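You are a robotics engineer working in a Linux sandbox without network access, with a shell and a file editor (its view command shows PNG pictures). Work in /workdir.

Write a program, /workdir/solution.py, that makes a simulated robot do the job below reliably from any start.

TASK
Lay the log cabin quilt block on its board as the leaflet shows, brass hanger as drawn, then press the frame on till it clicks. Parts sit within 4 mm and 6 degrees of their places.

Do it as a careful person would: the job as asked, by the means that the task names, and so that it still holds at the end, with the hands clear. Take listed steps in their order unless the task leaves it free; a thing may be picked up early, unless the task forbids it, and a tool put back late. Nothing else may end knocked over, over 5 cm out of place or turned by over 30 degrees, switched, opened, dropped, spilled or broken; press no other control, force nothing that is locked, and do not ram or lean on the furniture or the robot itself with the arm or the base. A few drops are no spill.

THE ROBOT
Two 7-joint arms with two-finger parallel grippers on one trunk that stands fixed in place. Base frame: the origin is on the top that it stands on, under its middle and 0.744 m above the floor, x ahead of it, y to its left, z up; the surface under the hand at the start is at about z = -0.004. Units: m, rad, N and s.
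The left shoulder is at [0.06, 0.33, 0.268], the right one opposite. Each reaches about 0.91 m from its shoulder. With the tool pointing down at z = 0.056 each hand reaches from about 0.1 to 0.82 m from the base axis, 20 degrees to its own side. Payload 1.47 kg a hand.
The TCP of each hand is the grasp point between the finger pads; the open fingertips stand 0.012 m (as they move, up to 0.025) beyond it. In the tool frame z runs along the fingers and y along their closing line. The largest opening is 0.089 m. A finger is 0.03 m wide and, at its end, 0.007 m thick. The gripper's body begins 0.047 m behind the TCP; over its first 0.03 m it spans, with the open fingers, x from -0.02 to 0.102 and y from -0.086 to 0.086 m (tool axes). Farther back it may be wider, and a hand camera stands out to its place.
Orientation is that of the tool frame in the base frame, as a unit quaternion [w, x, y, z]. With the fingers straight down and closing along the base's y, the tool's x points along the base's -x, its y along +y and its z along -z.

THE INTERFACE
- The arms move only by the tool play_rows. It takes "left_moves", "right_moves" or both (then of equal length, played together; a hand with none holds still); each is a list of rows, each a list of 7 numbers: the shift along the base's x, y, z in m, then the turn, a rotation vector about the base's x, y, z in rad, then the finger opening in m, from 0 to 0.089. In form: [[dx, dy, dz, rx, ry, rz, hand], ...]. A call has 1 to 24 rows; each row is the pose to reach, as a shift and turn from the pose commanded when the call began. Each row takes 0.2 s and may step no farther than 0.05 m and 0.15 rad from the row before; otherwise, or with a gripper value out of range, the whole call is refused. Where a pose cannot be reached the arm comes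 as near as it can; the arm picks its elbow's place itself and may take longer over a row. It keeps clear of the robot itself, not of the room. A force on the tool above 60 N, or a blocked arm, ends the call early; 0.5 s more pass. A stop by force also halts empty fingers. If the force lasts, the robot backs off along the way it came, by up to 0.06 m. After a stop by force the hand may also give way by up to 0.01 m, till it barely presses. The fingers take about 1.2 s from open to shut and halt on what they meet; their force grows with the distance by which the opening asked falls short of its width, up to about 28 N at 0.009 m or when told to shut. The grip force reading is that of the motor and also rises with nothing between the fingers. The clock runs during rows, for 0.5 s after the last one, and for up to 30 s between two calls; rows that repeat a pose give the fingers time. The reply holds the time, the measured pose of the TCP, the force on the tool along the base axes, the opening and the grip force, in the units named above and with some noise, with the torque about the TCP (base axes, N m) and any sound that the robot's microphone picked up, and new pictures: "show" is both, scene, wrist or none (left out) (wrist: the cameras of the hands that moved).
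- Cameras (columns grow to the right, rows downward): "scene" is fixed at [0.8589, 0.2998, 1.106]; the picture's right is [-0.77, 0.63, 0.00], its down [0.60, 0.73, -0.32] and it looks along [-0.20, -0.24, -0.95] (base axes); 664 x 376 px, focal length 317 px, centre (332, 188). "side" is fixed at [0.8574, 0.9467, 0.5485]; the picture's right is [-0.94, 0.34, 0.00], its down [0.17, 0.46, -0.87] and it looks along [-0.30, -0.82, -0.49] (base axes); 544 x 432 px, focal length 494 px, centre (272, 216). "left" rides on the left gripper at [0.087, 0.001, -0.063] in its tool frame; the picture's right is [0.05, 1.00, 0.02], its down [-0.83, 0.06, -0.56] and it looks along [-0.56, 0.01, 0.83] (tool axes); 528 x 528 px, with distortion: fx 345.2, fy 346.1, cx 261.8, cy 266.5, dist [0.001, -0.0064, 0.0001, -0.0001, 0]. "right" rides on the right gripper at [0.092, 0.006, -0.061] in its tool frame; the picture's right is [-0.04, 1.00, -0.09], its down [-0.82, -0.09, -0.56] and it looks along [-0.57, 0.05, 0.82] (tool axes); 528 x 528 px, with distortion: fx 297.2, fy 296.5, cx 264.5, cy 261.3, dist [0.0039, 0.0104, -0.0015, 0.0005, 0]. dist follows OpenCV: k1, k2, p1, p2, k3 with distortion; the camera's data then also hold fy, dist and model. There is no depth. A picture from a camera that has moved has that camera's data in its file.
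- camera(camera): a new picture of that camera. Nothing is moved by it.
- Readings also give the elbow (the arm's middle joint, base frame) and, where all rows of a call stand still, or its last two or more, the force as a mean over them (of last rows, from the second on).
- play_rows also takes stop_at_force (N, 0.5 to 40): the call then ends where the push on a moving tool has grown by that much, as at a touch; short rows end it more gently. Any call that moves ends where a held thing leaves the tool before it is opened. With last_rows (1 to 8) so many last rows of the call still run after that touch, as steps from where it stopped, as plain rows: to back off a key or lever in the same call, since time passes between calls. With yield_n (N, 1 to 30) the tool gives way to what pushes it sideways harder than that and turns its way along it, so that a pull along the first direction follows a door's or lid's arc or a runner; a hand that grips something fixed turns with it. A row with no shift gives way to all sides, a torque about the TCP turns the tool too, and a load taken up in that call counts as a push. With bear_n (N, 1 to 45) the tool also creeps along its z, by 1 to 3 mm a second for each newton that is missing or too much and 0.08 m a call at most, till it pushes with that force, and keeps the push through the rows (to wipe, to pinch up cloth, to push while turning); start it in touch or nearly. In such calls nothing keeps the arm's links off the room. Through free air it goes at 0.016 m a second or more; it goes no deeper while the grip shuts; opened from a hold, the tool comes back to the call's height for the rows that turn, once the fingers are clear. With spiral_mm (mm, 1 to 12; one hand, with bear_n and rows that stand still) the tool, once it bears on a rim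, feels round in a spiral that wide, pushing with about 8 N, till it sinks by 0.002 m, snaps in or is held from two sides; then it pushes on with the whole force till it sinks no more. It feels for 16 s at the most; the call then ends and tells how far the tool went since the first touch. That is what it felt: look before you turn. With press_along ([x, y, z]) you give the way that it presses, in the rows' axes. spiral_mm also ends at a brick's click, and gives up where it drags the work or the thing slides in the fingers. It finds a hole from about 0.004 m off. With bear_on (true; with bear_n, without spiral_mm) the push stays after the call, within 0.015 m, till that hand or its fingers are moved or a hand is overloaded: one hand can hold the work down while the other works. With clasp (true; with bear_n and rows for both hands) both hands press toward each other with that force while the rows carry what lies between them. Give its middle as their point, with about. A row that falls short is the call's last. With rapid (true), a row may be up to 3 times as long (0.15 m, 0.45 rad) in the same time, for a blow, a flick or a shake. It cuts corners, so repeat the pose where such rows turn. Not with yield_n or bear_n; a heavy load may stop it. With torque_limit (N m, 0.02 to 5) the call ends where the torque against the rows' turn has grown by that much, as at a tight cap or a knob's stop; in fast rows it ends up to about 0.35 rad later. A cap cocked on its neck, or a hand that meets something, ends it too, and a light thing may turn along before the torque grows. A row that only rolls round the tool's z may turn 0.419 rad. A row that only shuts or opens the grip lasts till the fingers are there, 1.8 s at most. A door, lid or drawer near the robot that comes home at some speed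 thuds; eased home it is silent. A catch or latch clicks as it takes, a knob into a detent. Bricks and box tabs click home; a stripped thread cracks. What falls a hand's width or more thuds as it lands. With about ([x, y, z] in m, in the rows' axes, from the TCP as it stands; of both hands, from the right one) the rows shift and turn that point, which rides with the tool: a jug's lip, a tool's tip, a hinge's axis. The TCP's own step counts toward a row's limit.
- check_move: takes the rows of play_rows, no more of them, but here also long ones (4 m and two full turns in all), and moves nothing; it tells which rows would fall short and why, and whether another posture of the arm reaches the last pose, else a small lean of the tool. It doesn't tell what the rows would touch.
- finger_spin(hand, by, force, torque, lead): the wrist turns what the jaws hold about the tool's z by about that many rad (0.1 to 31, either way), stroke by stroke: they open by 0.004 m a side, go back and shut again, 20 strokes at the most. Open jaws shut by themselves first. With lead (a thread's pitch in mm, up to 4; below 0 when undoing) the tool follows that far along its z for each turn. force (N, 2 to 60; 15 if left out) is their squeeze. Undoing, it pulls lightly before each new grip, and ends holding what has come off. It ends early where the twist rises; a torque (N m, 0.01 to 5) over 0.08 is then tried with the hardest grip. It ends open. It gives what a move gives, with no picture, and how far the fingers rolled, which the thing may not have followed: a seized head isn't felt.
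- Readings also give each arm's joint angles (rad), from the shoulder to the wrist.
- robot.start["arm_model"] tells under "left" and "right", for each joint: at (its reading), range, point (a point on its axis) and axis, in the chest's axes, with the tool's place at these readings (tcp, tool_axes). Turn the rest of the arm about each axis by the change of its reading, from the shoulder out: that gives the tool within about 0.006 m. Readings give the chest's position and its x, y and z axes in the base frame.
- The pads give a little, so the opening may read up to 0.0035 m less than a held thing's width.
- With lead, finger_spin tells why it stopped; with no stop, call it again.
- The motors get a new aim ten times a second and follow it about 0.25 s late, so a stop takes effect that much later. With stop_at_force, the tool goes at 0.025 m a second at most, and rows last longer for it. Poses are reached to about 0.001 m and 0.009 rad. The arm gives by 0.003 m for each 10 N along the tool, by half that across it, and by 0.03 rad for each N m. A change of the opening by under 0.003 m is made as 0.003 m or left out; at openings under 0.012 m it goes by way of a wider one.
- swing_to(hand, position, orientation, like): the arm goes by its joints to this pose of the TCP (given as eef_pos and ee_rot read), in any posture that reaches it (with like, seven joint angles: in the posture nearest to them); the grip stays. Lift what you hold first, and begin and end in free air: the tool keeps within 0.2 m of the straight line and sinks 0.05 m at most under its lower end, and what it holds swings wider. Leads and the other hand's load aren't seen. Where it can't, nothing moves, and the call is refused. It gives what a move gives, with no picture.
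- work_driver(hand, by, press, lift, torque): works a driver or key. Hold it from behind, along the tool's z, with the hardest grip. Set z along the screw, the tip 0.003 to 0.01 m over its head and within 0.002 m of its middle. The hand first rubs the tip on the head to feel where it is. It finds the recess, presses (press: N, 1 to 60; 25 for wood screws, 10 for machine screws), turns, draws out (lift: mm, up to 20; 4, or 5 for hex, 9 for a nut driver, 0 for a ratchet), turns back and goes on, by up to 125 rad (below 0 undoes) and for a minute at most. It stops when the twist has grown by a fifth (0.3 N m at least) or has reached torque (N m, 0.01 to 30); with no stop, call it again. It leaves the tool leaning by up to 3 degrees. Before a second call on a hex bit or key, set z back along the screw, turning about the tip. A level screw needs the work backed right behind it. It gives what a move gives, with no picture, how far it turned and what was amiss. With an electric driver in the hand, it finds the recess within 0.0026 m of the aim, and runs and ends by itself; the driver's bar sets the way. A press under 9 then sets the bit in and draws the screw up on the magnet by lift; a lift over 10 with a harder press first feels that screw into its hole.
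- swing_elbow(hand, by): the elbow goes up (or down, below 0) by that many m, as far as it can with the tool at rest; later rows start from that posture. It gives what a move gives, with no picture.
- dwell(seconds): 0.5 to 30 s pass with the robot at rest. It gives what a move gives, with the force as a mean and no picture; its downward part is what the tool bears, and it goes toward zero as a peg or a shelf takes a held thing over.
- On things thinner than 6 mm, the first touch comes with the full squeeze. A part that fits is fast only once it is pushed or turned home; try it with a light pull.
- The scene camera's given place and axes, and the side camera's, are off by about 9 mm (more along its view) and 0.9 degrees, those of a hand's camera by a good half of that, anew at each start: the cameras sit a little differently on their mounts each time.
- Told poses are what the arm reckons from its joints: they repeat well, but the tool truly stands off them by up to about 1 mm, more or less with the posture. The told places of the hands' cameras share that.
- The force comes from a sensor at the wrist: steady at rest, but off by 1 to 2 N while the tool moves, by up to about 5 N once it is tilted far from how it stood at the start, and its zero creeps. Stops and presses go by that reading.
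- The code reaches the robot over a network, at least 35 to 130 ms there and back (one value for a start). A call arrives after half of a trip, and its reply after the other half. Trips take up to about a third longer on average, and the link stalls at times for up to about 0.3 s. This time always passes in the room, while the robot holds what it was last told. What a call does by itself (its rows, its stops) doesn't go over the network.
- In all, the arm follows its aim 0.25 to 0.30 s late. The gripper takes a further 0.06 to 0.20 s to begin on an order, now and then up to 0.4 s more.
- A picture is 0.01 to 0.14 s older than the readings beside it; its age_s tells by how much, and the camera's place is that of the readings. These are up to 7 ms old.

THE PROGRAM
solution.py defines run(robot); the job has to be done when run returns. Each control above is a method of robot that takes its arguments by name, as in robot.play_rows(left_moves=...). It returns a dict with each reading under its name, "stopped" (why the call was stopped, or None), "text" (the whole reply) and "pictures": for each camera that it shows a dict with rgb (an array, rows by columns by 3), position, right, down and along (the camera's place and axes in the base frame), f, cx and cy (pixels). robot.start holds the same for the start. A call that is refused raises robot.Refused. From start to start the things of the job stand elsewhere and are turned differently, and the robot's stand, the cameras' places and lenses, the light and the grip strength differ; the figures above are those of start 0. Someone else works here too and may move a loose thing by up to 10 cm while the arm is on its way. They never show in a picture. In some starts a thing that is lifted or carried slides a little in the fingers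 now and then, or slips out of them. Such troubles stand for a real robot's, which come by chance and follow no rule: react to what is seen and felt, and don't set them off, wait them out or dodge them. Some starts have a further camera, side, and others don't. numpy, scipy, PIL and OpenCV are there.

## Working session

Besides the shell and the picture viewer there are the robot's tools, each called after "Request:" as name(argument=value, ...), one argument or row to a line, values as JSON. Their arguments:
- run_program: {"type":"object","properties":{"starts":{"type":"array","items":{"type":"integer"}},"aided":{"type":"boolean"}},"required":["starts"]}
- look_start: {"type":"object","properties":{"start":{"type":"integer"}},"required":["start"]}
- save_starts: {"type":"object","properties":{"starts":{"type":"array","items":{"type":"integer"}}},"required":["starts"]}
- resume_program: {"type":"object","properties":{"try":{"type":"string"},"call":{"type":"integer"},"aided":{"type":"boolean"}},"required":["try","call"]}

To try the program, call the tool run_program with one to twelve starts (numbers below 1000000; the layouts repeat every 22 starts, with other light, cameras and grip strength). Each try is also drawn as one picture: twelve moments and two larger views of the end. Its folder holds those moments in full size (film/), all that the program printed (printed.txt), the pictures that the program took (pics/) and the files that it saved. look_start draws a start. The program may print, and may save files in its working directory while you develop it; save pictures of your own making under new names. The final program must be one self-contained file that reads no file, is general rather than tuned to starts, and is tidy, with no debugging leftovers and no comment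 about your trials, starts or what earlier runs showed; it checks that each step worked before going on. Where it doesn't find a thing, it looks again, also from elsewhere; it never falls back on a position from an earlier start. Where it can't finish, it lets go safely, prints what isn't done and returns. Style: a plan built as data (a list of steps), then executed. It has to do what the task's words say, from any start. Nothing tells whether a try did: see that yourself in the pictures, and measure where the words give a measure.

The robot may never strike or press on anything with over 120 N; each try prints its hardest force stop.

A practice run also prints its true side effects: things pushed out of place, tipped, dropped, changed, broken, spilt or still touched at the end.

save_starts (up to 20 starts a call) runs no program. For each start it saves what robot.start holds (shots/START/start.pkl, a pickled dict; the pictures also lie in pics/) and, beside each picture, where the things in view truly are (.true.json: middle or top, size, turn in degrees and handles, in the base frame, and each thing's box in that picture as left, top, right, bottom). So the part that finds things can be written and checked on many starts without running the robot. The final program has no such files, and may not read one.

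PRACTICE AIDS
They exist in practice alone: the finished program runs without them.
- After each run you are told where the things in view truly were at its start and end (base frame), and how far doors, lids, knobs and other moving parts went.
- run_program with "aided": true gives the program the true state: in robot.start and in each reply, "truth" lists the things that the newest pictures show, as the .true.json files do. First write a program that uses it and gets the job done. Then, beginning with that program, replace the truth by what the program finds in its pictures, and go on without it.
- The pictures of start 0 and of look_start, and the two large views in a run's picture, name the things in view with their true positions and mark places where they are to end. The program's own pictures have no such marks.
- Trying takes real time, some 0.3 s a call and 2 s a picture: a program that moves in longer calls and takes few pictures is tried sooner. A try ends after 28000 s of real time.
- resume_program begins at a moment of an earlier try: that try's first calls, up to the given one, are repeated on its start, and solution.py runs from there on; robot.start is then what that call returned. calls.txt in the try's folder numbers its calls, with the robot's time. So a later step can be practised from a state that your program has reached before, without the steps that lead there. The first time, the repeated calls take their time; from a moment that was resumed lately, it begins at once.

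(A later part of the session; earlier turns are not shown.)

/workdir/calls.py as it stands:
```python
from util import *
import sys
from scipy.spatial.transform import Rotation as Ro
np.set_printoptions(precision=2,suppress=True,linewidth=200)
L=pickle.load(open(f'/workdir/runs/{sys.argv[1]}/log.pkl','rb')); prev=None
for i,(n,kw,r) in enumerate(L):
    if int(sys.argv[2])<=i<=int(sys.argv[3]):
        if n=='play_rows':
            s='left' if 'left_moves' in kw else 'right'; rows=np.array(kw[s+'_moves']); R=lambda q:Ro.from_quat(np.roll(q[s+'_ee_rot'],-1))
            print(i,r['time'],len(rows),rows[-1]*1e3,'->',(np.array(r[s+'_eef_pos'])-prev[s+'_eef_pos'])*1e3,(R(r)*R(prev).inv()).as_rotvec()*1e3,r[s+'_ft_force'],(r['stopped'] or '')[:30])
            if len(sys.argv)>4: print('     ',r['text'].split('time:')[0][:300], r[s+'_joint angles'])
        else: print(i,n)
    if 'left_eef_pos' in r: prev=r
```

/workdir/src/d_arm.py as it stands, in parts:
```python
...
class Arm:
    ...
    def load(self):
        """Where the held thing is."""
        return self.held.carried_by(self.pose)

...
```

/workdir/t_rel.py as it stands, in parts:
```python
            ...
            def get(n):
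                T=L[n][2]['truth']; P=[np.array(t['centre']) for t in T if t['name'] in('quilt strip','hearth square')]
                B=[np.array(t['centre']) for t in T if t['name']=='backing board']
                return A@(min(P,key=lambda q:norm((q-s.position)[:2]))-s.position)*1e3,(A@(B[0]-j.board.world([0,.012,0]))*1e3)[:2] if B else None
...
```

```bash
cd /workdir; for s in 0 3 5 18; do echo == $s; grep -E "Couldn" runs/018_start$s/dbg.txt | cut -c1-230; done; for s in 3 5; do sed -n '/LAY red/,$p' runs/018_start$s/dbg.txt | grep -vE "slip|fabric" | cut -c1-220; done
```

```text
== 0
[73 132s] Couldn't lay the purple 8 x 1 piece yet: the right arm didn't arrive (stopped in row 13 (right hand): the held thing left the tool; the commanded pose is now the measured one)
== 3
[23 37s] Couldn't find the board and its hanger yet: the right arm didn't finish its swing
[140 220s] Couldn't lay the purple 7 x 1 piece yet: the fingers had no room beside it
== 5
[76 139s] Couldn't lay the purple 8 x 1 piece yet: it slid in the fingers
[369 581s] Couldn't lay the blue 5 x 1 piece yet: it didn't go in
[554 846s] Couldn't lay the teal 4 x 1 piece yet: it didn't go in
[628 962s] Couldn't lay the teal 4 x 1 piece yet: it didn't go in
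[648 992s] Couldn't lay the teal 4 x 1 piece yet: it slid in the fingers
[726 1112s] Couldn't lay the teal 4 x 1 piece yet: it didn't go in
[800 1233s] Couldn't lay the teal 4 x 1 piece yet: it didn't go in
[874 1345s] Couldn't lay the teal 4 x 1 piece yet: it didn't go in
[948 1458s] Couldn't lay the teal 4 x 1 piece yet: it didn't go in
[1089 1650s] Couldn't lay the cream 2 x 1 piece yet: the fingers had no room beside it
== 18
[119 177s] Couldn't lay the purple 7 x 1 piece yet: the fingers had no room beside it
[136 204s] Couldn't lay the purple 7 x 1 piece yet: it slid in the fingers
[199 285s] Couldn't lay the yellow 7 x 1 piece yet: it slid in the fingers
[224 323s] Couldn't lay the yellow 7 x 1 piece yet: it slid in the fingers
[280 404s] Couldn't lay the yellow 7 x 1 piece yet: it didn't go in
[332 479s] Couldn't lay the yellow 7 x 1 piece yet: it didn't go in
[384 553s] Couldn't lay the yellow 7 x 1 piece yet: it didn't go in
[436 627s] Couldn't lay the yellow 7 x 1 piece yet: it didn't go in
[445 645s] Couldn't lay the yellow 7 x 1 piece yet: nothing was felt there
[496 714s] Couldn't lay the yellow 7 x 1 piece yet: it didn't go in
[697 1018s] LAY red 2 x 2 piece
[702 1027s]    close right 1.0 [ 0.6645 -0.1923  0.003 ] [-0.9554 -2.3358  1.4827]
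[706 1035s]    top 1.44 3.76
[711 1043s]    spot 0.01 (array([ 0.6413, -0.0328,  0.0005]), 1.83)
[717 1054s]    hover 0.76 1.0 [ 0.154  -0.1557  0.    ] 0.0002
[720 1058s]    gap 0.0409 0.0406 8.0
[721 1058s]    held 0.95 [-0.6827 -0.133  -0.421 ] [-0.      0.0162  0.0008] [-1.0551  0.1364 24.2577]
[725 1067s]    put [-0.2443  0.2263  3.7229]
[733 1079s]    close left 1.0 [ 0.6411 -0.0301  0.0034] [-0.0052  2.4952 -0.8162]
[737 1089s]    top 1.44 4.14
[740 1092s]    hover 0.76 1.0 [-0.7782 -1.5152  0.    ] -0.0083
[743 1097s]    gap 0.0409 0.0406 9.0
[744 1097s]    held 0.86 [-0.3636  0.244  -0.6199] [0.     0.0023 0.0005] [-0.4545 -0.2503 23.3851]
[747 1101s]    board [1.0] [-0.2269  0.2238] -0.0006
[749 1102s]    board [1.0] [-0.0531  0.0496] 0.0005
[752 1105s]    pushed [-0.1 -0.2  0.2]
[753 1107s]    down 8.79 [ 0.2 -0.2  0.6] [0.04 0.01 0.03]
[760 1116s]    felt -0.05
[766 1121s]    board [1.0, 1.0] [ 0.1825 -0.5938] -0.0005
[766 1121s]    laid 0.57 [ 1.0994 -0.2959] -0.0034
[768 1123s]    board [0.94, 0.13, 0.21, 0.23, 0.94] [ 0.2712 -0.2467] 0.0004
[770 1126s]    board [0.98, 0.94] [-0.2855  0.5253] 0.0
[770 1126s]    laid 0.86 [0.2003 0.4093] 0.001
[770 1126s]    laid 1.0 [-0.6317 -0.0912] 0.0022
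[770 1126s]    laid 0.78 [ 0.3043 -0.332 ] 0.0026
[770 1126s]    laid 0.67 [-0.462   0.1175] 0.0041
[770 1126s]    laid 0.84 [-0.2031  1.237 ] 0.0022
[770 1126s]    laid 0.67 [-0.9403 -0.5123] 0.003
[770 1126s]    laid 0.92 [0.1532 0.0434] 0.0035
[770 1126s]    laid 0.88 [-0.4209 -0.0577] -0.0049
[770 1126s]    laid 0.82 [-0.9619  0.8858] -0.0156
[770 1126s]    laid 0.93 [0.4033 0.3616] 0.0005
[770 1126s]    laid 0.84 [ 0.4937 -0.1848] 0.0103
[770 1126s]    laid 0.76 [1.6746 0.2741] -0.0225
[770 1126s]    laid 0.65 [ 0.9642 -0.5289] -0.0068
[770 1126s] LAY frame
[774 1132s]      square 1.05 0.78 [ 0.4494  0.4796 -0.0033]
[774 1132s]      square 0.88 0.54 [0.4491 0.4857 0.0113]
[774 1132s]      square 0.76 0.58 [0.4524 0.4731 0.0211]
[774 1132s]    close left 0.89 [ 0.4494  0.4796 -0.0033] [-0.0497  0.6556 -1.0157]
[778 1141s]    top -0.5 10.25
[781 1144s]    hover 0.97 0.97 [-0.7858  0.9774  0.    ] -0.0013
[784 1148s]    gap 0.0248 0.0246 8.3
[785 1148s]    held 1.0 [0.0753 0.0338 0.0043] [-0.      0.0013 -0.0004] [ 0.1388 90.2391 39.4039]
[788 1154s]    carried 0.97 [-0.191  -0.0738  0.0556] [-0.     -0.0023  0.0006]
[791 1158s]    drawn [ 2.1  0.3 -1.8]
[792 1162s]    down [-1.8198  2.1739  2.4938] [-0.0045 -0.0024  1.    ]
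[797 1169s]    frame 0.67 [-1.9282  2.4655  0.    ]
[801 1178s]    bar 0.98
[805 1184s]    bar 1.09
[809 1192s]    bar 1.3
[813 1199s]    bar 1.29
[816 1202s]    frame 0.68 [-1.6794  2.0553  0.    ]
[826 1223s]    press 5 [(array([-2.6,  0. ,  5.2]), array([0.6657, 0.4122, 0.4046])), (array([-1.7, -2.5,  5.1]), array([ 0.3783,  0.6278, -0.1954]))] snap
[834 1243s] The block is laid and the frame has clicked on.
[1125 1696s] LAY red 2 x 2 piece
[1130 1705s]    close right 0.93 [ 0.5592 -0.4022  0.0083] [-0.9829 -1.0924  0.0895]
[1134 1713s]    top 0.88 3.39
[1137 1716s]    hover 1.0 0.68 [-0.4528  0.5     0.    ] -0.0097
[1140 1721s]    gap 0.0385 0.0382 7.7
[1141 1721s]    held 0.91 [-0.6159 -0.0421 -0.2945] [0.     0.0027 0.001 ] [-0.5949  0.0406 24.1223]
[1144 1726s]    board [0.89] [ 0.1732 -1.1   ] -0.002
[1146 1728s]    board [0.94] [-0.1346  0.0523] -0.0004
[1149 1731s]    pushed [ 0.7  0.3 -0.1]
[1150 1733s]    down 7.72 [ 0.3 -0.1  0.8] [-0.04  0.09 -0.03]
[1157 1742s]    felt -0.21
[1163 1747s]    board [0.87, 0.87] [ 0.1395 -0.1295] -0.0006
[1163 1747s]    laid 1.0 [ 0.3629 -0.458 ] -0.0016
[1168 1755s]    board [0.89, 0.15, 0.89] [0.1821 0.6166] 0.0036
[1170 1758s]    board [0.98, 1.0] [-0.3504  0.4993] -0.0011
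[1170 1758s]    laid 0.73 [0.0636 0.0316] 0.0102
[1170 1758s]    laid 0.66 [-0.7282 -0.7734] 0.002
[1170 1758s]    laid 0.69 [ 0.0506 -0.4079] 0.0034
[1170 1758s]    laid 0.67 [ 0.5307 -0.1181] -0.0056
[1170 1758s]    laid 0.86 [-0.3785  1.403 ] 0.0032
[1170 1758s]    laid 0.92 [-0.6988 -0.9062] -0.0022
[1170 1758s]    laid 1.0 [ 0.2766 -0.3228] 0.001
[1170 1758s]    laid 0.85 [-0.1173 -0.2984] -0.0024
[1170 1758s]    laid 0.67 [0.6694 1.3974] 0.0006
[1170 1758s]    laid 0.9 [-1.2045  0.6564] -0.0026
[1170 1758s]    laid 0.78 [ 0.517  -0.7493] 0.0163
[1170 1758s]    laid 1.0 [ 0.2013 -0.0285] -0.0047
[1170 1758s]    laid 0.36 [-0.3753  0.187 ] 0.0013
[1170 1758s] LAY frame
[1174 1764s]      square 0.85 0.32 [0.4961 0.3171 0.0038]
[1174 1764s]      square 0.88 0.46 [0.4887 0.3183 0.0111]
[1174 1764s]      square 0.9 0.33 [0.4847 0.3203 0.0219]
[1174 1764s]    close left 0.64 [0.4887 0.3183 0.0111] [-3.3411 -0.0188  8.4821]
[1178 1773s]    top -9.21 10.04
[1181 1776s]    hover 0.92 0.92 [-0.8811 -3.3693  0.    ] -0.0028
[1184 1781s]    gap 0.023 0.0232 7.6
[1185 1781s]    held 0.69 [ 0.3386 -0.0906 -0.1874] [-0.      0.0033  0.0078] [ 0.7487 85.0407 38.9762]
[1188 1787s]    carried 0.94 [-0.0342  0.141   0.5138] [ 0.      0.0068 -0.0008]
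[1191 1791s]    drawn [ 2.7  0.6 -1.2]
[1192 1795s]    down [-1.8146  1.6639  1.7586] [-0.0021  0.0023  1.    ]
[1197 1802s]    frame 0.62 [-0.8392  2.3891 -0.    ]
[1201 1811s]    bar 0.98
[1205 1818s]    bar 1.0
[1209 1826s]    bar 1.38
[1213 1834s]    bar 1.01
[1216 1837s]    frame 0.68 [-0.862   2.5924 -0.    ]
[1226 1856s]    press 5 [(array([-1.9,  1.6,  5.1]), array([1.423 , 0.0151, 1.1471])), (array([-1.8, -1. ,  5.6]), array([0.5246, 0.2235, 1.1471]))] None
[1227 1858s]    press 10 [(array([-4.8,  2.3,  9.8]), array([ 0.9193, -0.2364,  0.047 ])), (array([-2.4, -0.3,  7.8]), array([ 0.8306,  0.3717, -0.053 ]))] snap
[1235 1874s] The block is laid and the frame has clicked on.
```

View /workdir/runs/018_start3/film.png

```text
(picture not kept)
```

```bash
cd /workdir && python - <<'E'
import pickle,numpy as np
np.set_printoptions(precision=3,suppress=True,linewidth=200)
for run,a,b in(('018_start3',21,25),):
    L=pickle.load(open(f'runs/{run}/log.pkl','rb'))
    for i in range(a,b):
        n,kw,r=L[i]
        print(i,n,kw.get('hand'),np.array(kw.get('position',[])),np.array(kw.get('like',[])),r.get('refused'),*[np.array(r.get(s+k,[])) for s in('right',) for k in('_eef_pos','_joint angles')],r.get('text','').split('time:')[0][:300])
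E
sed -n '/^\[22[5-9]/,/^\[33[0-2]/p' runs/018_start18/dbg.txt | cut -c1-150 | head -32; python tr.py 018_start18 240 330; python t_rel.py 018_start5
```

```text
21 play_rows None [] [] None [0.422 0.043 0.38 ] [ 0.792 -0.133  0.007  1.866  0.002  1.058 -0.002] 
22 camera None [] [] None [] [] taken
23 swing_to right [ 0.303 -0.709  0.38 ] [ 0.    -0.151 -0.908  1.702 -0.121  1.531 -0.398] None [ 0.299 -0.711  0.38 ] [-0.096 -0.129 -0.841  1.696 -0.094  1.531 -0.428] 
24 swing_to right [ 0.303 -0.709  0.38 ] [ 0.    -0.151 -0.908  1.702 -0.121  1.531 -0.398] None [ 0.303 -0.708  0.38 ] [-0.093 -0.129 -0.834  1.698 -0.098  1.531 -0.417] 
[228 333s]    put [-0.066  -0.0069  1.3004]
[230 336s] LAY yellow 7 x 1 piece
[233 338s]    close left 0.99 [ 0.5617 -0.0419  0.0047] [ 0.3734  0.4944 -2.7817]
[237 345s]    top 1.36 4.8
[240 347s]    hover 0.78 0.8 [0.2298 0.1106 0.    ] -0.0019
[243 352s]    gap 0.0208 0.0207 7.9
[244 352s]    held 0.45 [ 0.021  -0.2852 -0.4767] [ 0.      0.0155 -0.0024] [ 0.7416  0.3012 26.0157]
[247 356s]      slip [ 0 -1] 0.36 0.33
[247 356s]      slip [0 0] 0.62 0.62
[247 356s]    board [0.77] [ 0.0563 -0.0284] -0.0001
[249 358s]      slip [ 1 -2] 0.28 0.24
[249 358s]      slip [0 0] 0.58 0.58
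[249 358s]    board [0.92] [0.2914 0.3449] -0.0024
[252 361s]    pushed [-0.7  1.1  0.3]
[253 363s]    down 12.35 [-0.4  0.5  0.8] [-0.02 -0.06  0.01]
[256 370s]    put [-0.335   0.4545  0.7201]
[263 381s]    board [0.88, 0.89] [ 0.6348 -0.3281] 0.0029
[267 387s]    felt 0.14
[273 392s]    board [0.87, 0.87] [0.0053 0.2614] -0.0005
[277 401s]    felt 0.47
[280 404s] Couldn't lay the yellow 7 x 1 piece yet: it didn't go in
[281 406s] LAY yellow 7 x 1 piece
[285 412s]    close left 0.93 [ 0.5617 -0.0406  0.0046] [ 0.3781  0.9164 -2.1713]
[289 419s]    top 1.68 5.03
[292 422s]    hover 0.83 0.83 [ 0.9884 -0.3155  0.    ] 0.0002
[295 427s]    gap 0.0208 0.0207 9.3
[296 427s]    held 0.34 [ 0.1938 -0.3243 -0.9303] [ 0.      0.0122 -0.0025] [ 0.1124  0.3426 25.0629]
[299 431s]      slip [ 0 -1] 0.39 0.36
[299 431s]      slip [ 0 -1] 0.58 0.58
[299 431s]    board [0.77] [-0.929 -0.131] 0.0006
[301 433s]      slip [ 0 -1] 0.38 0.37
[301 433s]      slip [0 0] 0.61 0.61
247 [518.2 240.2] [-0.1  0.6] pu8(1,-0) pu7(0,-0)
249 [517.7 240.3] [0.4 0.4] pu8(0,-0) pu7(1,0)
263 [517.9 241.1] [ 0.2 -0.3] pu8(-0,-0) pu7(0,1)
273 [517.6 241. ] [ 0.5 -0.2] pu8(-0,-0) pu7(1,1)
299 [518.  240.1] [0.1 0.7] pu8(1,-0) pu7(0,-0)
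301 [517.7 239.9] [0.4 0.9] pu8(1,0) pu7(1,-0)
315 [518.  240.8] [0.1 0. ] pu8(-0,-1) pu7(0,0)
325 [517.8 240.8] [0.3 0.1] pu8(-0,-0) pu7(1,0)
purple 8 107 [-3.1 -4.6 22.6] [-1.4 -0.6] [ 0.  -0.6  0.6] [ 0.  -0.7] [ 0.  -0.6 -0.4] [ 0.  -0.7] F [ 0.9 -0.9  0.3]
purple 7 144 [-2.9 -4.7 30.6] [-1.5 -1.4] [-0.5 -1.3  1.6] [-0.8 -0.8] [ 0.3 -0.7 -0.4] [ 0.  -0.1] F [ 0.1 -2.4  0.9]
yellow 7 182 [-3.2 -5.4 28.6] [-1.1 -1.9] [-0.1 -1.4  0.6] [-0.3 -1.2] [-0.1 -1.4 -0.4] [-0.3 -1.2] F [-0.1 -1.1 -0.3]
yellow 6 219 [-3.5 -4.1 30.6] [-1.4 -0.4] [-0.4 -0.1  2.6] [-1.4 -0.4] [-0.4 -0.1 -0.4] [-0.7  0.2] F [ 0.7 -2.2 -0.3]
blue 6 x 257 [-2.4 -3.4 31.6] [ 0.3 -0.7] [ 0.7 -0.8  8.6] [ 0.3 -0.7] [ 1.4 -0.2 -0.4] [ 0.3 -0.7] F [ 0.  -2.5  0.1]
blue 5 x 397 [-1.9 -4.3 30.6] [-0.7 -0.8] [ 0.5 -0.9  8.6] [ 0.1 -0.1] [ 0.5 -0.9 -0.4] [ 0.1 -0.1] F [ 0.1 -3.3 -0.2]
pink 5 x 434 [-2.1 -3.2 30.6] [ 0.2 -0.1] [ 0.9 -0.6  8.6] [ 0.2 -0.1] [ 0.2  0.2 -0.4] [ 0.2 -0.1] F [-0.4 -2.7  0. ]
pink 4 x 471 [-2.5 -3.4 30.6] [-0.2 -0.2] [-0.2 -0.   7.6] [-0.2 -0.2] [-0.2 -0.  -0.4] [0.5 0.5] F [ 0.7 -1.5 -0.3]
teal 4 x 976 [-2.2 -4.1 30.6] [-0.4 -0.3] [ 0.1 -0.7  8.6] [-0.4 -0.3] [ 0.1 -0.7 -0.4] [-0.4 -0.3] F [ 1.4 -1.9 -0.6]
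teal 3 x 1014 [-1.3 -4.2 29.6] [0.  0.2] [ 1.8 -0.1  9.6] [1.5 0.1] [ 1.  -0.8 -0.4] [1.5 0.1] F [ 0.3 -3.  -0.6]
cream 3  1052 [-0.9 -4.1 28.6] [-0.6 -0.5] [ 1.5 -0.7  8.6] [0.2 0.1] [ 0.1 -0.6 -0.4] [0.2 0.1] F [-2.2 -2.5  0.1]
cream 2  1114 [-2.2 -4.3 28.6] [-1.   0.1] [-0.5 -0.1  7.6] [-1.   0.1] [-0.5 -0.1 -0.4] [-1.   0.1] F [ 1.8 -1.7  0.3]
red 2 x  1152 [-0.6  0.4 27.6] [0.1 0.1] [-1.3 -0.3  8.6] [0.1 0.1] [-1.3 -0.3 -0.4] [0.1 0.1] F [-0.3 -0.8 -0.5]
red 2 x  1168 [-1.5 -1.3 -0.4] [-0.1 -1. ] [-1.5 -1.3 -0.4] [-0.1 -1. ] [-1.5 -1.3 -0.4] [-0.1 -1. ] F [-0.1  0.7 -0.6]
red 2 x  1168 [-1.5 -1.3 -0.4] [-0.1 -1. ] [-1.5 -1.3 -0.4] [-0.1 -1. ] [-1.5 -1.3 -0.4] [-0.1 -1. ] F [-0.1  0.7 -0.6]
red 2 x  1168 [-1.5 -1.3 -0.4] [-0.1 -1. ] [-1.5 -1.3 -0.4] [-0.1 -1. ] [-1.5 -1.3 -0.4] [-0.1 -1. ] F [-0.1  0.7 -0.6]
red 2 x  1168 [-1.5 -1.3 -0.4] [-0.1 -1. ] [-1.5 -1.3 -0.4] [-0.1 -1. ] [-1.5 -1.3 -0.4] [-0.1 -1. ] F [-0.1  0.7 -0.6]
red 2 x  1168 [-1.5 -1.3 -0.4] [-0.1 -1. ] [-1.5 -1.3 -0.4] [-0.1 -1. ] [-1.5 -1.3 -0.4] [-0.1 -1. ] F [-0.1  0.7 -0.6]
red 2 x  1168 [-1.5 -1.3 -0.4] [-0.1 -1. ] [-1.5 -1.3 -0.4] [-0.1 -1. ] [-1.5 -1.3 -0.4] [-0.1 -1. ] F [-0.1  0.7 -0.6]
red 2 x  1168 [-1.5 -1.3 -0.4] [-0.1 -1. ] [-1.5 -1.3 -0.4] [-0.1 -1. ] [-1.5 -1.3 -0.4] [-0.1 -1. ] F [-0.1  0.7 -0.6]
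red 2 x  1168 [-1.5 -1.3 -0.4] [-0.1 -1. ] [-1.5 -1.3 -0.4] [-0.1 -1. ] [-1.5 -1.3 -0.4] [-0.1 -1. ] F [-0.1  0.7 -0.6]
red 2 x  1168 [-1.5 -1.3 -0.4] [-0.1 -1. ] [-1.5 -1.3 -0.4] [-0.1 -1. ] [-1.5 -1.3 -0.4] [-0.1 -1. ] F [-0.1  0.7 -0.6]
red 2 x  1168 [-1.5 -1.3 -0.4] [-0.1 -1. ] [-1.5 -1.3 -0.4] [-0.1 -1. ] [-1.5 -1.3 -0.4] [-0.1 -1. ] F [-0.1  0.7 -0.6]
red 2 x  1168 [-1.5 -1.3 -0.4] [-0.1 -1. ] [-1.5 -1.3 -0.4] [-0.1 -1. ] [-1.5 -1.3 -0.4] [-0.1 -1. ] F [-0.1  0.7 -0.6]
red 2 x  1168 [-1.5 -1.3 -0.4] [-0.1 -1. ] [-1.5 -1.3 -0.4] [-0.1 -1. ] [-1.5 -1.3 -0.4] [-0.1 -1. ] F [-0.1  0.7 -0.6]
red 2 x  1168 [-1.5 -1.3 -0.4] [-0.1 -1. ] [-1.5 -1.3 -0.4] [-0.1 -1. ] [-1.5 -1.3 -0.4] [-0.1 -1. ] F [-0.1  0.7 -0.6]
```

```bash
cd /workdir && grep -hE "down|stuck|held" runs/018_start18/dbg.txt | cut -c1-150 | tail -12; python calls.py 018_start18 250 254;python calls.py 018_start18 302 305;  grep -hE "down|stuck|held" runs/018_start5/dbg.txt | cut -c1-150 | sed -n 12,36p; python calls.py 018_start5 502 507
```

```text
[194 279s]    held 0.78 [ 0.1873 -0.3782 -1.3055] [-0.      0.0046 -0.0022] [ 0.427   0.3995 26.3517]
[219 317s]    held 0.83 [ 0.0978 -0.1767 -1.418 ] [ 0.      0.0058 -0.0048] [-0.3835  0.1867 25.99  ]
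[244 352s]    held 0.45 [ 0.021  -0.2852 -0.4767] [ 0.      0.0155 -0.0024] [ 0.7416  0.3012 26.0157]
[253 363s]    down 12.35 [-0.4  0.5  0.8] [-0.02 -0.06  0.01]
[296 427s]    held 0.34 [ 0.1938 -0.3243 -0.9303] [ 0.      0.0122 -0.0025] [ 0.1124  0.3426 25.0629]
[305 438s]    down 12.58 [-1.7  1.3  2.1] [-0.14 -0.08 -0.06]
[348 501s]    held 0.89 [-0.1703 -0.1816 -1.0172] [-0.      0.0043 -0.0003] [ 0.0085  0.1919 26.246 ]
[357 512s]    down 13.69 [-1.5  1.1  0.9] [-0.08 -0.11 -0.03]
[400 575s]    held 0.72 [ 0.3958 -0.0471 -1.1791] [-0.     -0.0025 -0.0028] [ 0.4814  0.0498 26.2672]
[409 587s]    down 13.47 [-1.7  1.4  0.9] [-0.07 -0.16 -0.02]
[460 663s]    held 0.94 [-0.3038 -0.2823 -1.2697] [ 0.     0.004 -0.   ] [-0.349   0.2981 27.1355]
[469 674s]    down 13.1 [-1.8  1.2  1.3] [-0.06 -0.17 -0.02]
250 358.4 1 [-0.46  0.36 -8.   -0.   -0.   -2.43 13.7 ] -> [-0.1 -0.2 -7.7] [0. 0. 0.] [-0.6, 0.1, 0.2] 
251 359.4 2 [-0.   0.  -7.5 -0.  -0.  -0.  13.7] -> [-0.3  0.7 -7.7] [-2.35 -3.24  1.59] [-0.7, 0.0, 0.0] 
252 361.0 5 [ 1.19 -3.82  0.    0.    0.    0.   13.7 ] -> [ 1.5 -4.3  0.8] [ 0.41 -2.79 -1.64] [-0.7, 1.1, 0.3] 
253 363.0 14 [ -0.66   2.12 -19.92 -45.33 -14.11   0.    13.7 ] -> [-0.6  2.6 -4.9] [-44.64 -16.82  -2.83] [-0.4, 0.5, 0.8] stopped in row 7 (left hand): 
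254 364.0 2 [ 0.    0.   24.78  0.   -0.    0.   13.7 ] -> [-1.4 -0.3 24.4] [-0.85  5.59 -0.08] [-0.3, 0.2, 0.4] 
302 433.5 1 [-0.31 -0.11 -8.   -0.    0.   -1.82 13.7 ] -> [ 0.8  0.  -7.7] [0. 0. 0.] [-0.8, 0.2, 0.2] 
303 434.5 2 [ 0.   0.  -7.5  0.   0.  -0.  13.7] -> [ 0.  -0.2 -7.5] [0. 0. 0.] [-0.7, 0.0, 0.2] 
304 436.1 5 [ 1.19 -3.82  0.    0.   -0.    0.   13.7 ] -> [ 0.5 -2.7  0.3] [ 0.03 -0.07  4.41] [-1.4, 3.7, 2.1] 
305 437.9 14 [ -0.65   2.07 -19.88 -45.31 -14.17   0.    13.7 ] -> [-0.2  1.  -3.7] [-45.04 -14.1   -7.22] [-1.7, 1.3, 2.1] stopped in row 6 (left hand): 
[292 461s]    held 0.56 [0.7906 0.1467 0.1685] [-0.     -0.0037 -0.004 ] [ 1.165  -0.1416 19.6158]
[312 492s]    held 0.89 [-0.5575  0.0774 -0.2037] [-0.      0.0039 -0.0008] [-0.8942 -0.0747 24.9493]
[321 505s]    down 12.5 [-0.3  1.1  0.5] [-0.05  0.09 -0.01]
[386 609s]    held 0.83 [-0.2665 -0.0838 -0.3986] [ 0.      0.0033 -0.001 ] [-0.7132  0.0809 25.2426]
[395 622s]    down 7.11 [0.3 2.2 0.9] [0.02 0.04 0.04]
[423 657s]    held 0.89 [-0.2945 -0.4559 -0.1367] [-0.      0.0004  0.0004] [-0.1877  0.4401 24.8855]
[432 670s]    down 7.66 [0.4 0.2 0.4] [-0.1   0.09  0.  ]
[460 707s]    held 0.67 [-1.2071 -0.2503 -0.7896] [-0.      0.0053 -0.0008] [-1.2127  0.2416 25.915 ]
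[469 721s]    down 6.43 [-0.1 -0.5  0.7] [-0.07  0.1   0.  ]
[497 759s]    held 1.0 [-0.1189  0.0477  0.0651] [-0.      0.0013 -0.0024] [-0.1625 -0.046  24.9897]
[506 770s]    down 11.86 [0.3 0.  0.1] [-0.06  0.11 -0.02]
[571 876s]    held 0.83 [-0.3408 -0.1582 -0.1098] [ 0.      0.0048 -0.0004] [-0.1385  0.1527 25.2498]
[580 887s]    down 12.3 [-0.5 -0.6  0.7] [-0.07  0.07 -0.01]
[645 988s]    held 1.0 [-0.2221  0.0269 -0.3463] [-0.      0.0058 -0.0021] [-0.0274 -0.0259 25.1771]
[669 1025s]    held 1.0 [-0.0263 -0.1757 -0.2662] [ 0.      0.0097 -0.0046] [-0.6182  0.1696 24.78  ]
[678 1038s]    down 12.06 [-0.1 -0.8  0.7] [ 0.03  0.09 -0.01]
[743 1143s]    held 0.78 [-0.0908  0.0029  0.2838] [-0.     -0.0012 -0.0006] [-0.4705 -0.0028 25.0934]
[752 1155s]    down 11.16 [-0.2 -0.2 -0.5] [-0.09  0.08 -0.03]
[817 1259s]    held 1.0 [-0.3445 -0.1027 -0.3271] [ 0.      0.0062 -0.0009] [ 0.1027  0.0991 25.26  ]
[826 1271s]    down 12.49 [ 0.3 -0.7  0.8] [ 0.01  0.12 -0.02]
[891 1371s]    held 0.89 [ 0.3676 -0.3209  0.4822] [ 0.     -0.0022 -0.0037] [ 0.265   0.3098 24.3882]
[900 1383s]    down 11.06 [ 0.4 -0.7 -0.5] [ 0.    0.11 -0.02]
[965 1486s]    held 0.83 [-0.1268 -0.2738 -0.1159] [ 0.     -0.0008 -0.0061] [-0.2357  0.2643 24.5351]
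[974 1498s]    down 8.11 [0.6 0.1 0.1] [-0.06  0.14 -0.04]
[1003 1538s]    held 0.67 [-0.1762  0.2887 -0.556 ] [-0.      0.0007 -0.0019] [-0.5205 -0.2788 24.9317]
502 camera
503 765.4 1 [ 0.14 -0.07 -8.    0.   -0.    1.13 11.92] -> [-0.4  0.  -8.1] [0.05 0.12 2.58] [0.5, 0.1, -0.4] 
504 766.5 2 [ 0.    0.   -7.5  -0.    0.   -0.   11.92] -> [ 0.5  0.3 -7.4] [0. 0. 0.] [0.7, 0.0, 0.1] 
505 768.2 5 [ 3.01  2.63 -0.    0.   -0.    0.   11.92] -> [2.3 1.9 0.3] [-1.41  3.74 -0.07] [-1.2, -1.8, 0.8] 
506 770.3 14 [ -2.71  -2.36 -18.25  59.16 -67.83  -0.    11.92] -> [-1.9 -1.6 -3.6] [ 63.71 -72.19   1.23] [0.3, 0.0, 0.1] stopped in row 8 (right hand):
507 771.4 2 [ 0.    0.   24.84 -0.    0.    0.   11.92] -> [-0.1  0.4 24.3] [0. 0. 0.] [0.9, 0.0, -0.6] 
```

```bash
cd /workdir && cat fits.py; python fits.py 018_start18 240 244 249 292 296 301
```

```text
"usage: fits.py run[:mountrun] i j k ... [run2 ...]  -> v/b.png"
from util import *
import sys
exec(code()); ims=[]
for a in sys.argv[1:]:
    if 'start' in a:
        run=a.split(':')[0]; L=loadlog(run); M=mounts(a.split(':')[-1]); F=pickle.load(open(f'runs/{run}/fits.pkl','rb')); continue
    i=int(a); v=view_of(L,i,M)
    B=[Body(f[1] if isinstance(f[1],str) else Piece(*f[1]),*f[2:5]) for f in F if f[0]==i]
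    im=draw(v,B,outline); cv2.putText(im,f'{run} {i}',(2,520),0,.5,(255,255,255),1); ims.append(im)
save('b.png',grid(ims,min(3,len(ims))))
```

View /workdir/v/b.png

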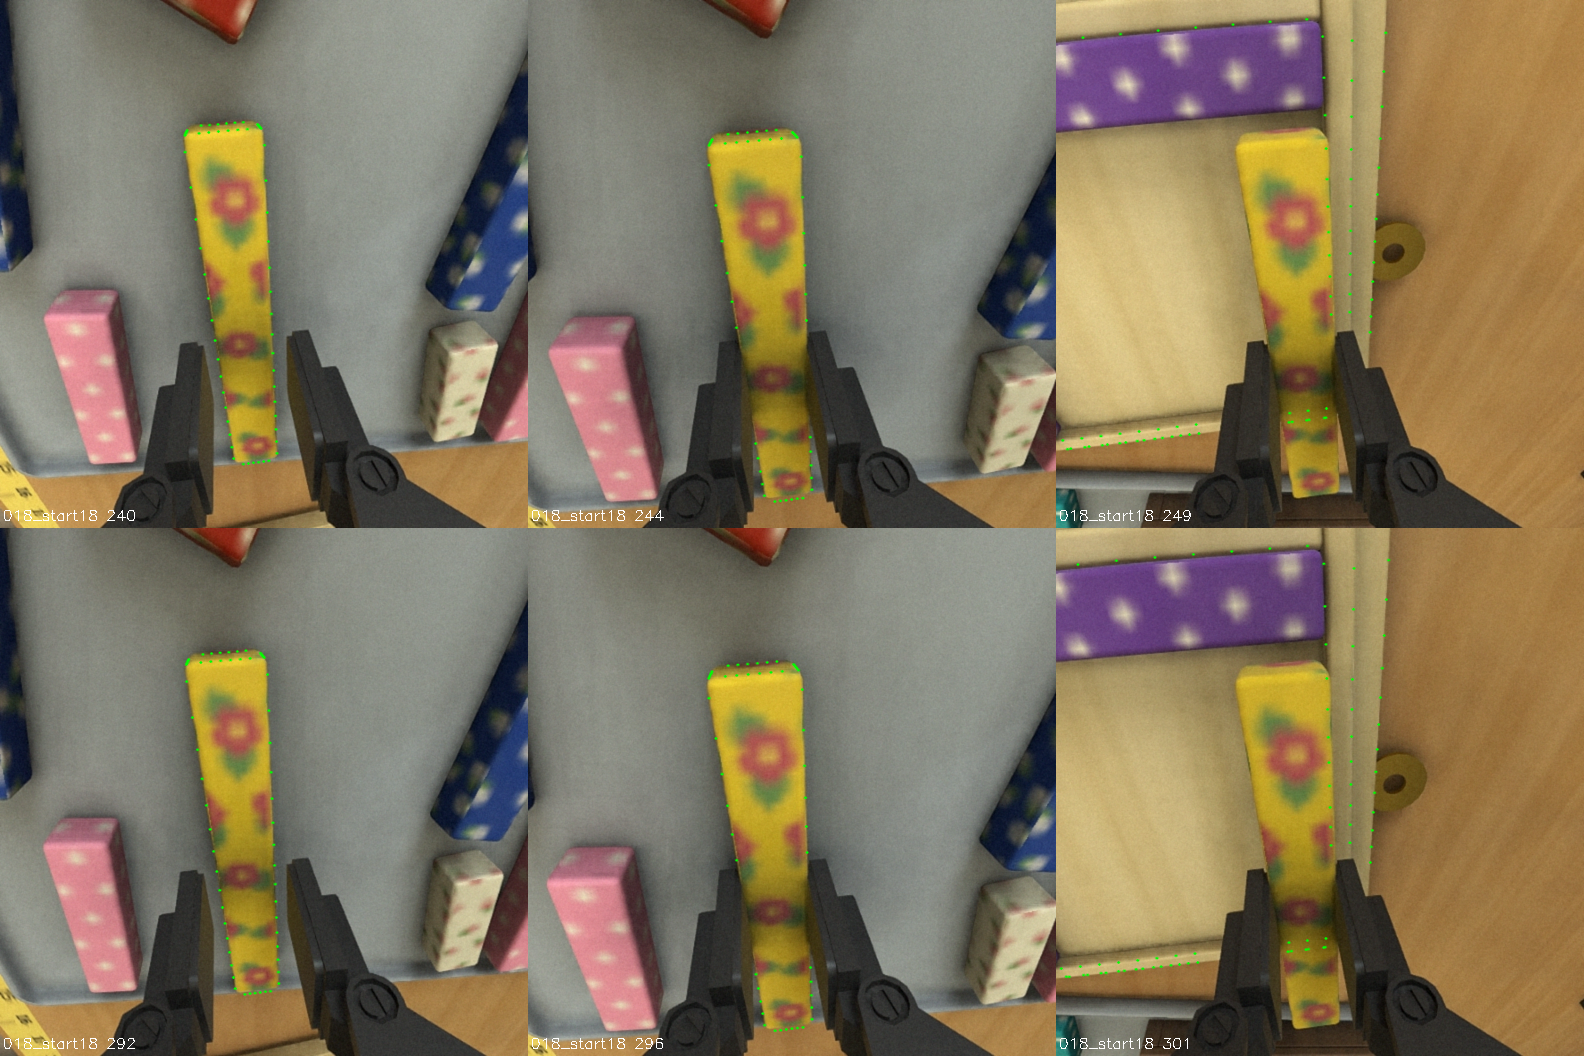

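```bash
cd /workdir && grep -E "^\[4(3[7-9]|4[0-9]) " runs/018_start18/dbg.txt | cut -c1-150;  grep -hE "^\[2[5-9][0-9] " runs/018_start5/dbg.txt | cut -c1-150 | tail -12; grep -h " top " runs/018_*/dbg.txt | awk '{printf "%s/%s ",$4,$5}'; echo; grep -B3 "slid in" runs/018_*/dbg.txt | cut -c1-120 | grep slip; python calls.py 018_start0 70 73 v
```

```text
[437 629s] LAY yellow 7 x 1 piece
[441 636s]    close left 0.89 [ 0.5635 -0.0388  0.0046] [ 0.2805  0.7908 -0.3744]
[445 645s] Couldn't lay the yellow 7 x 1 piece yet: nothing was felt there
[446 646s] LAY yellow 7 x 1 piece
[449 649s]    close left 0.95 [ 0.5113 -0.0745  0.0049] [-52.2218 -35.6824   0.3531]
[262 411s]    felt -0.31
[268 416s]    board [0.87, 0.87] [-0.0714 -0.1716] 0.0006
[268 416s]    laid 0.64 [0.1659 0.1378] 0.0007
[268 416s]      fabric 2.1
[268 416s] LAY blue 5 x 1 piece
[272 424s]    close right 0.83 [ 0.3885 -0.2412  0.0093] [ 1.4562 -3.255  -2.4601]
[277 436s]    top 8.13 11.65
[282 444s]    spot 0.02 (array([ 0.5171, -0.2508,  0.006 ]), 1.05)
[288 456s]    hover 0.5 0.77 [-0.3055  1.0879  0.    ] -0.041
[291 461s]    gap 0.0216 0.0189 12.8
[292 461s]    held 0.56 [0.7906 0.1467 0.1685] [-0.     -0.0037 -0.004 ] [ 1.165  -0.1416 19.6158]
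[296 471s]    put [ 0.6084  0.1913 12.2364]
0.38/4.26 1.15/4.83 1.49/4.44 1.18/4.38 0.94/4.34 1.32/4.84 1.02/4.92 1.36/4.8 1.68/5.03 0.6/4.64 1.34/4.99 1.2/4.82 -0.4/4.35 -0.4/3.85 0.11/3.62 1.62/3.88 0.55/-0.18 -0.02/3.93 0.32/4.18 0.5/3.76 0.0/3.85 0.44/4.36 0.29/4.15 0.96/3.96 1.17/4.18 -0.75/3.78 0.08/4.14 0.75/3.75 1.4/4.08 2.36/-0.04 1.44/3.76 1.44/4.14 -0.5/10.25 -0.03/3.49 0.71/3.27 0.29/3.29 0.74/3.98 0.5/4.15 -0.33/3.27 8.13/11.65 0.66/3.48 0.82/3.48 0.84/3.58 1.56/3.48 0.03/3.28 1.04/3.39 0.93/3.39 1.19/3.41 0.69/3.27 3.22/3.49 0.63/3.18 1.25/3.51 3.43/4.14 0.74/3.61 1.7/3.75 3.29/4.08 0.88/3.39 -9.21/10.04 
runs/018_start18/dbg.txt-[136 204s]      slip [-1 -6] 0.91 -0.24
runs/018_start18/dbg.txt-[136 204s]      slip [ 0 -6] 0.83 0.33
runs/018_start18/dbg.txt-[199 285s]      slip [-1 -7] 0.51 -0.05
runs/018_start18/dbg.txt-[199 285s]      slip [ 0 -5] 0.54 0.17
runs/018_start18/dbg.txt-[224 323s]      slip [-1 -7] 0.53 -0.08
runs/018_start18/dbg.txt-[224 323s]      slip [-1 -6] 0.6 0.14
runs/018_start5/dbg.txt-[76 139s]      slip [-1 -3] 0.77 0.3
runs/018_start5/dbg.txt-[76 139s]      slip [ 0 -3] 0.89 0.73
runs/018_start5/dbg.txt-[648 992s]      slip [-1 -3] 0.9 0.21
runs/018_start5/dbg.txt-[648 992s]      slip [ 0 -4] 0.9 0.55
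70 127.3 3 [-0.   0.   0.   0.   0.   0.  13.7] -> [ 0.2 -0.5  0.9] [0. 0. 0.] [0.1, -0.6, 0.8] 
       [0.127, 0.414, -0.087, 2.11, 0.065, 0.62, -1.564]
71 camera
72 128.7 3 [-0.   0.  45.   0.   0.   0.  13.7] -> [-0.6  0.5 44.8] [1.42 1.41 0.  ] [-0.2, -0.6, 0.4] 
       [0.129, 0.318, -0.091, 2.096, 0.047, 0.731, -1.55]
73 132.0 13 [-18.46 310.85  -0.74 -41.92  -1.03  69.07  13.7 ] -> [-17.9 310.7  -0.7] [-42.38  -2.74  70.72] [-0.4, -0.6, 0.6] stopped in row 13 (right hand)
       [0.59, 0.574, 0.026, 1.689, -0.061, 0.901, -0.981]
```

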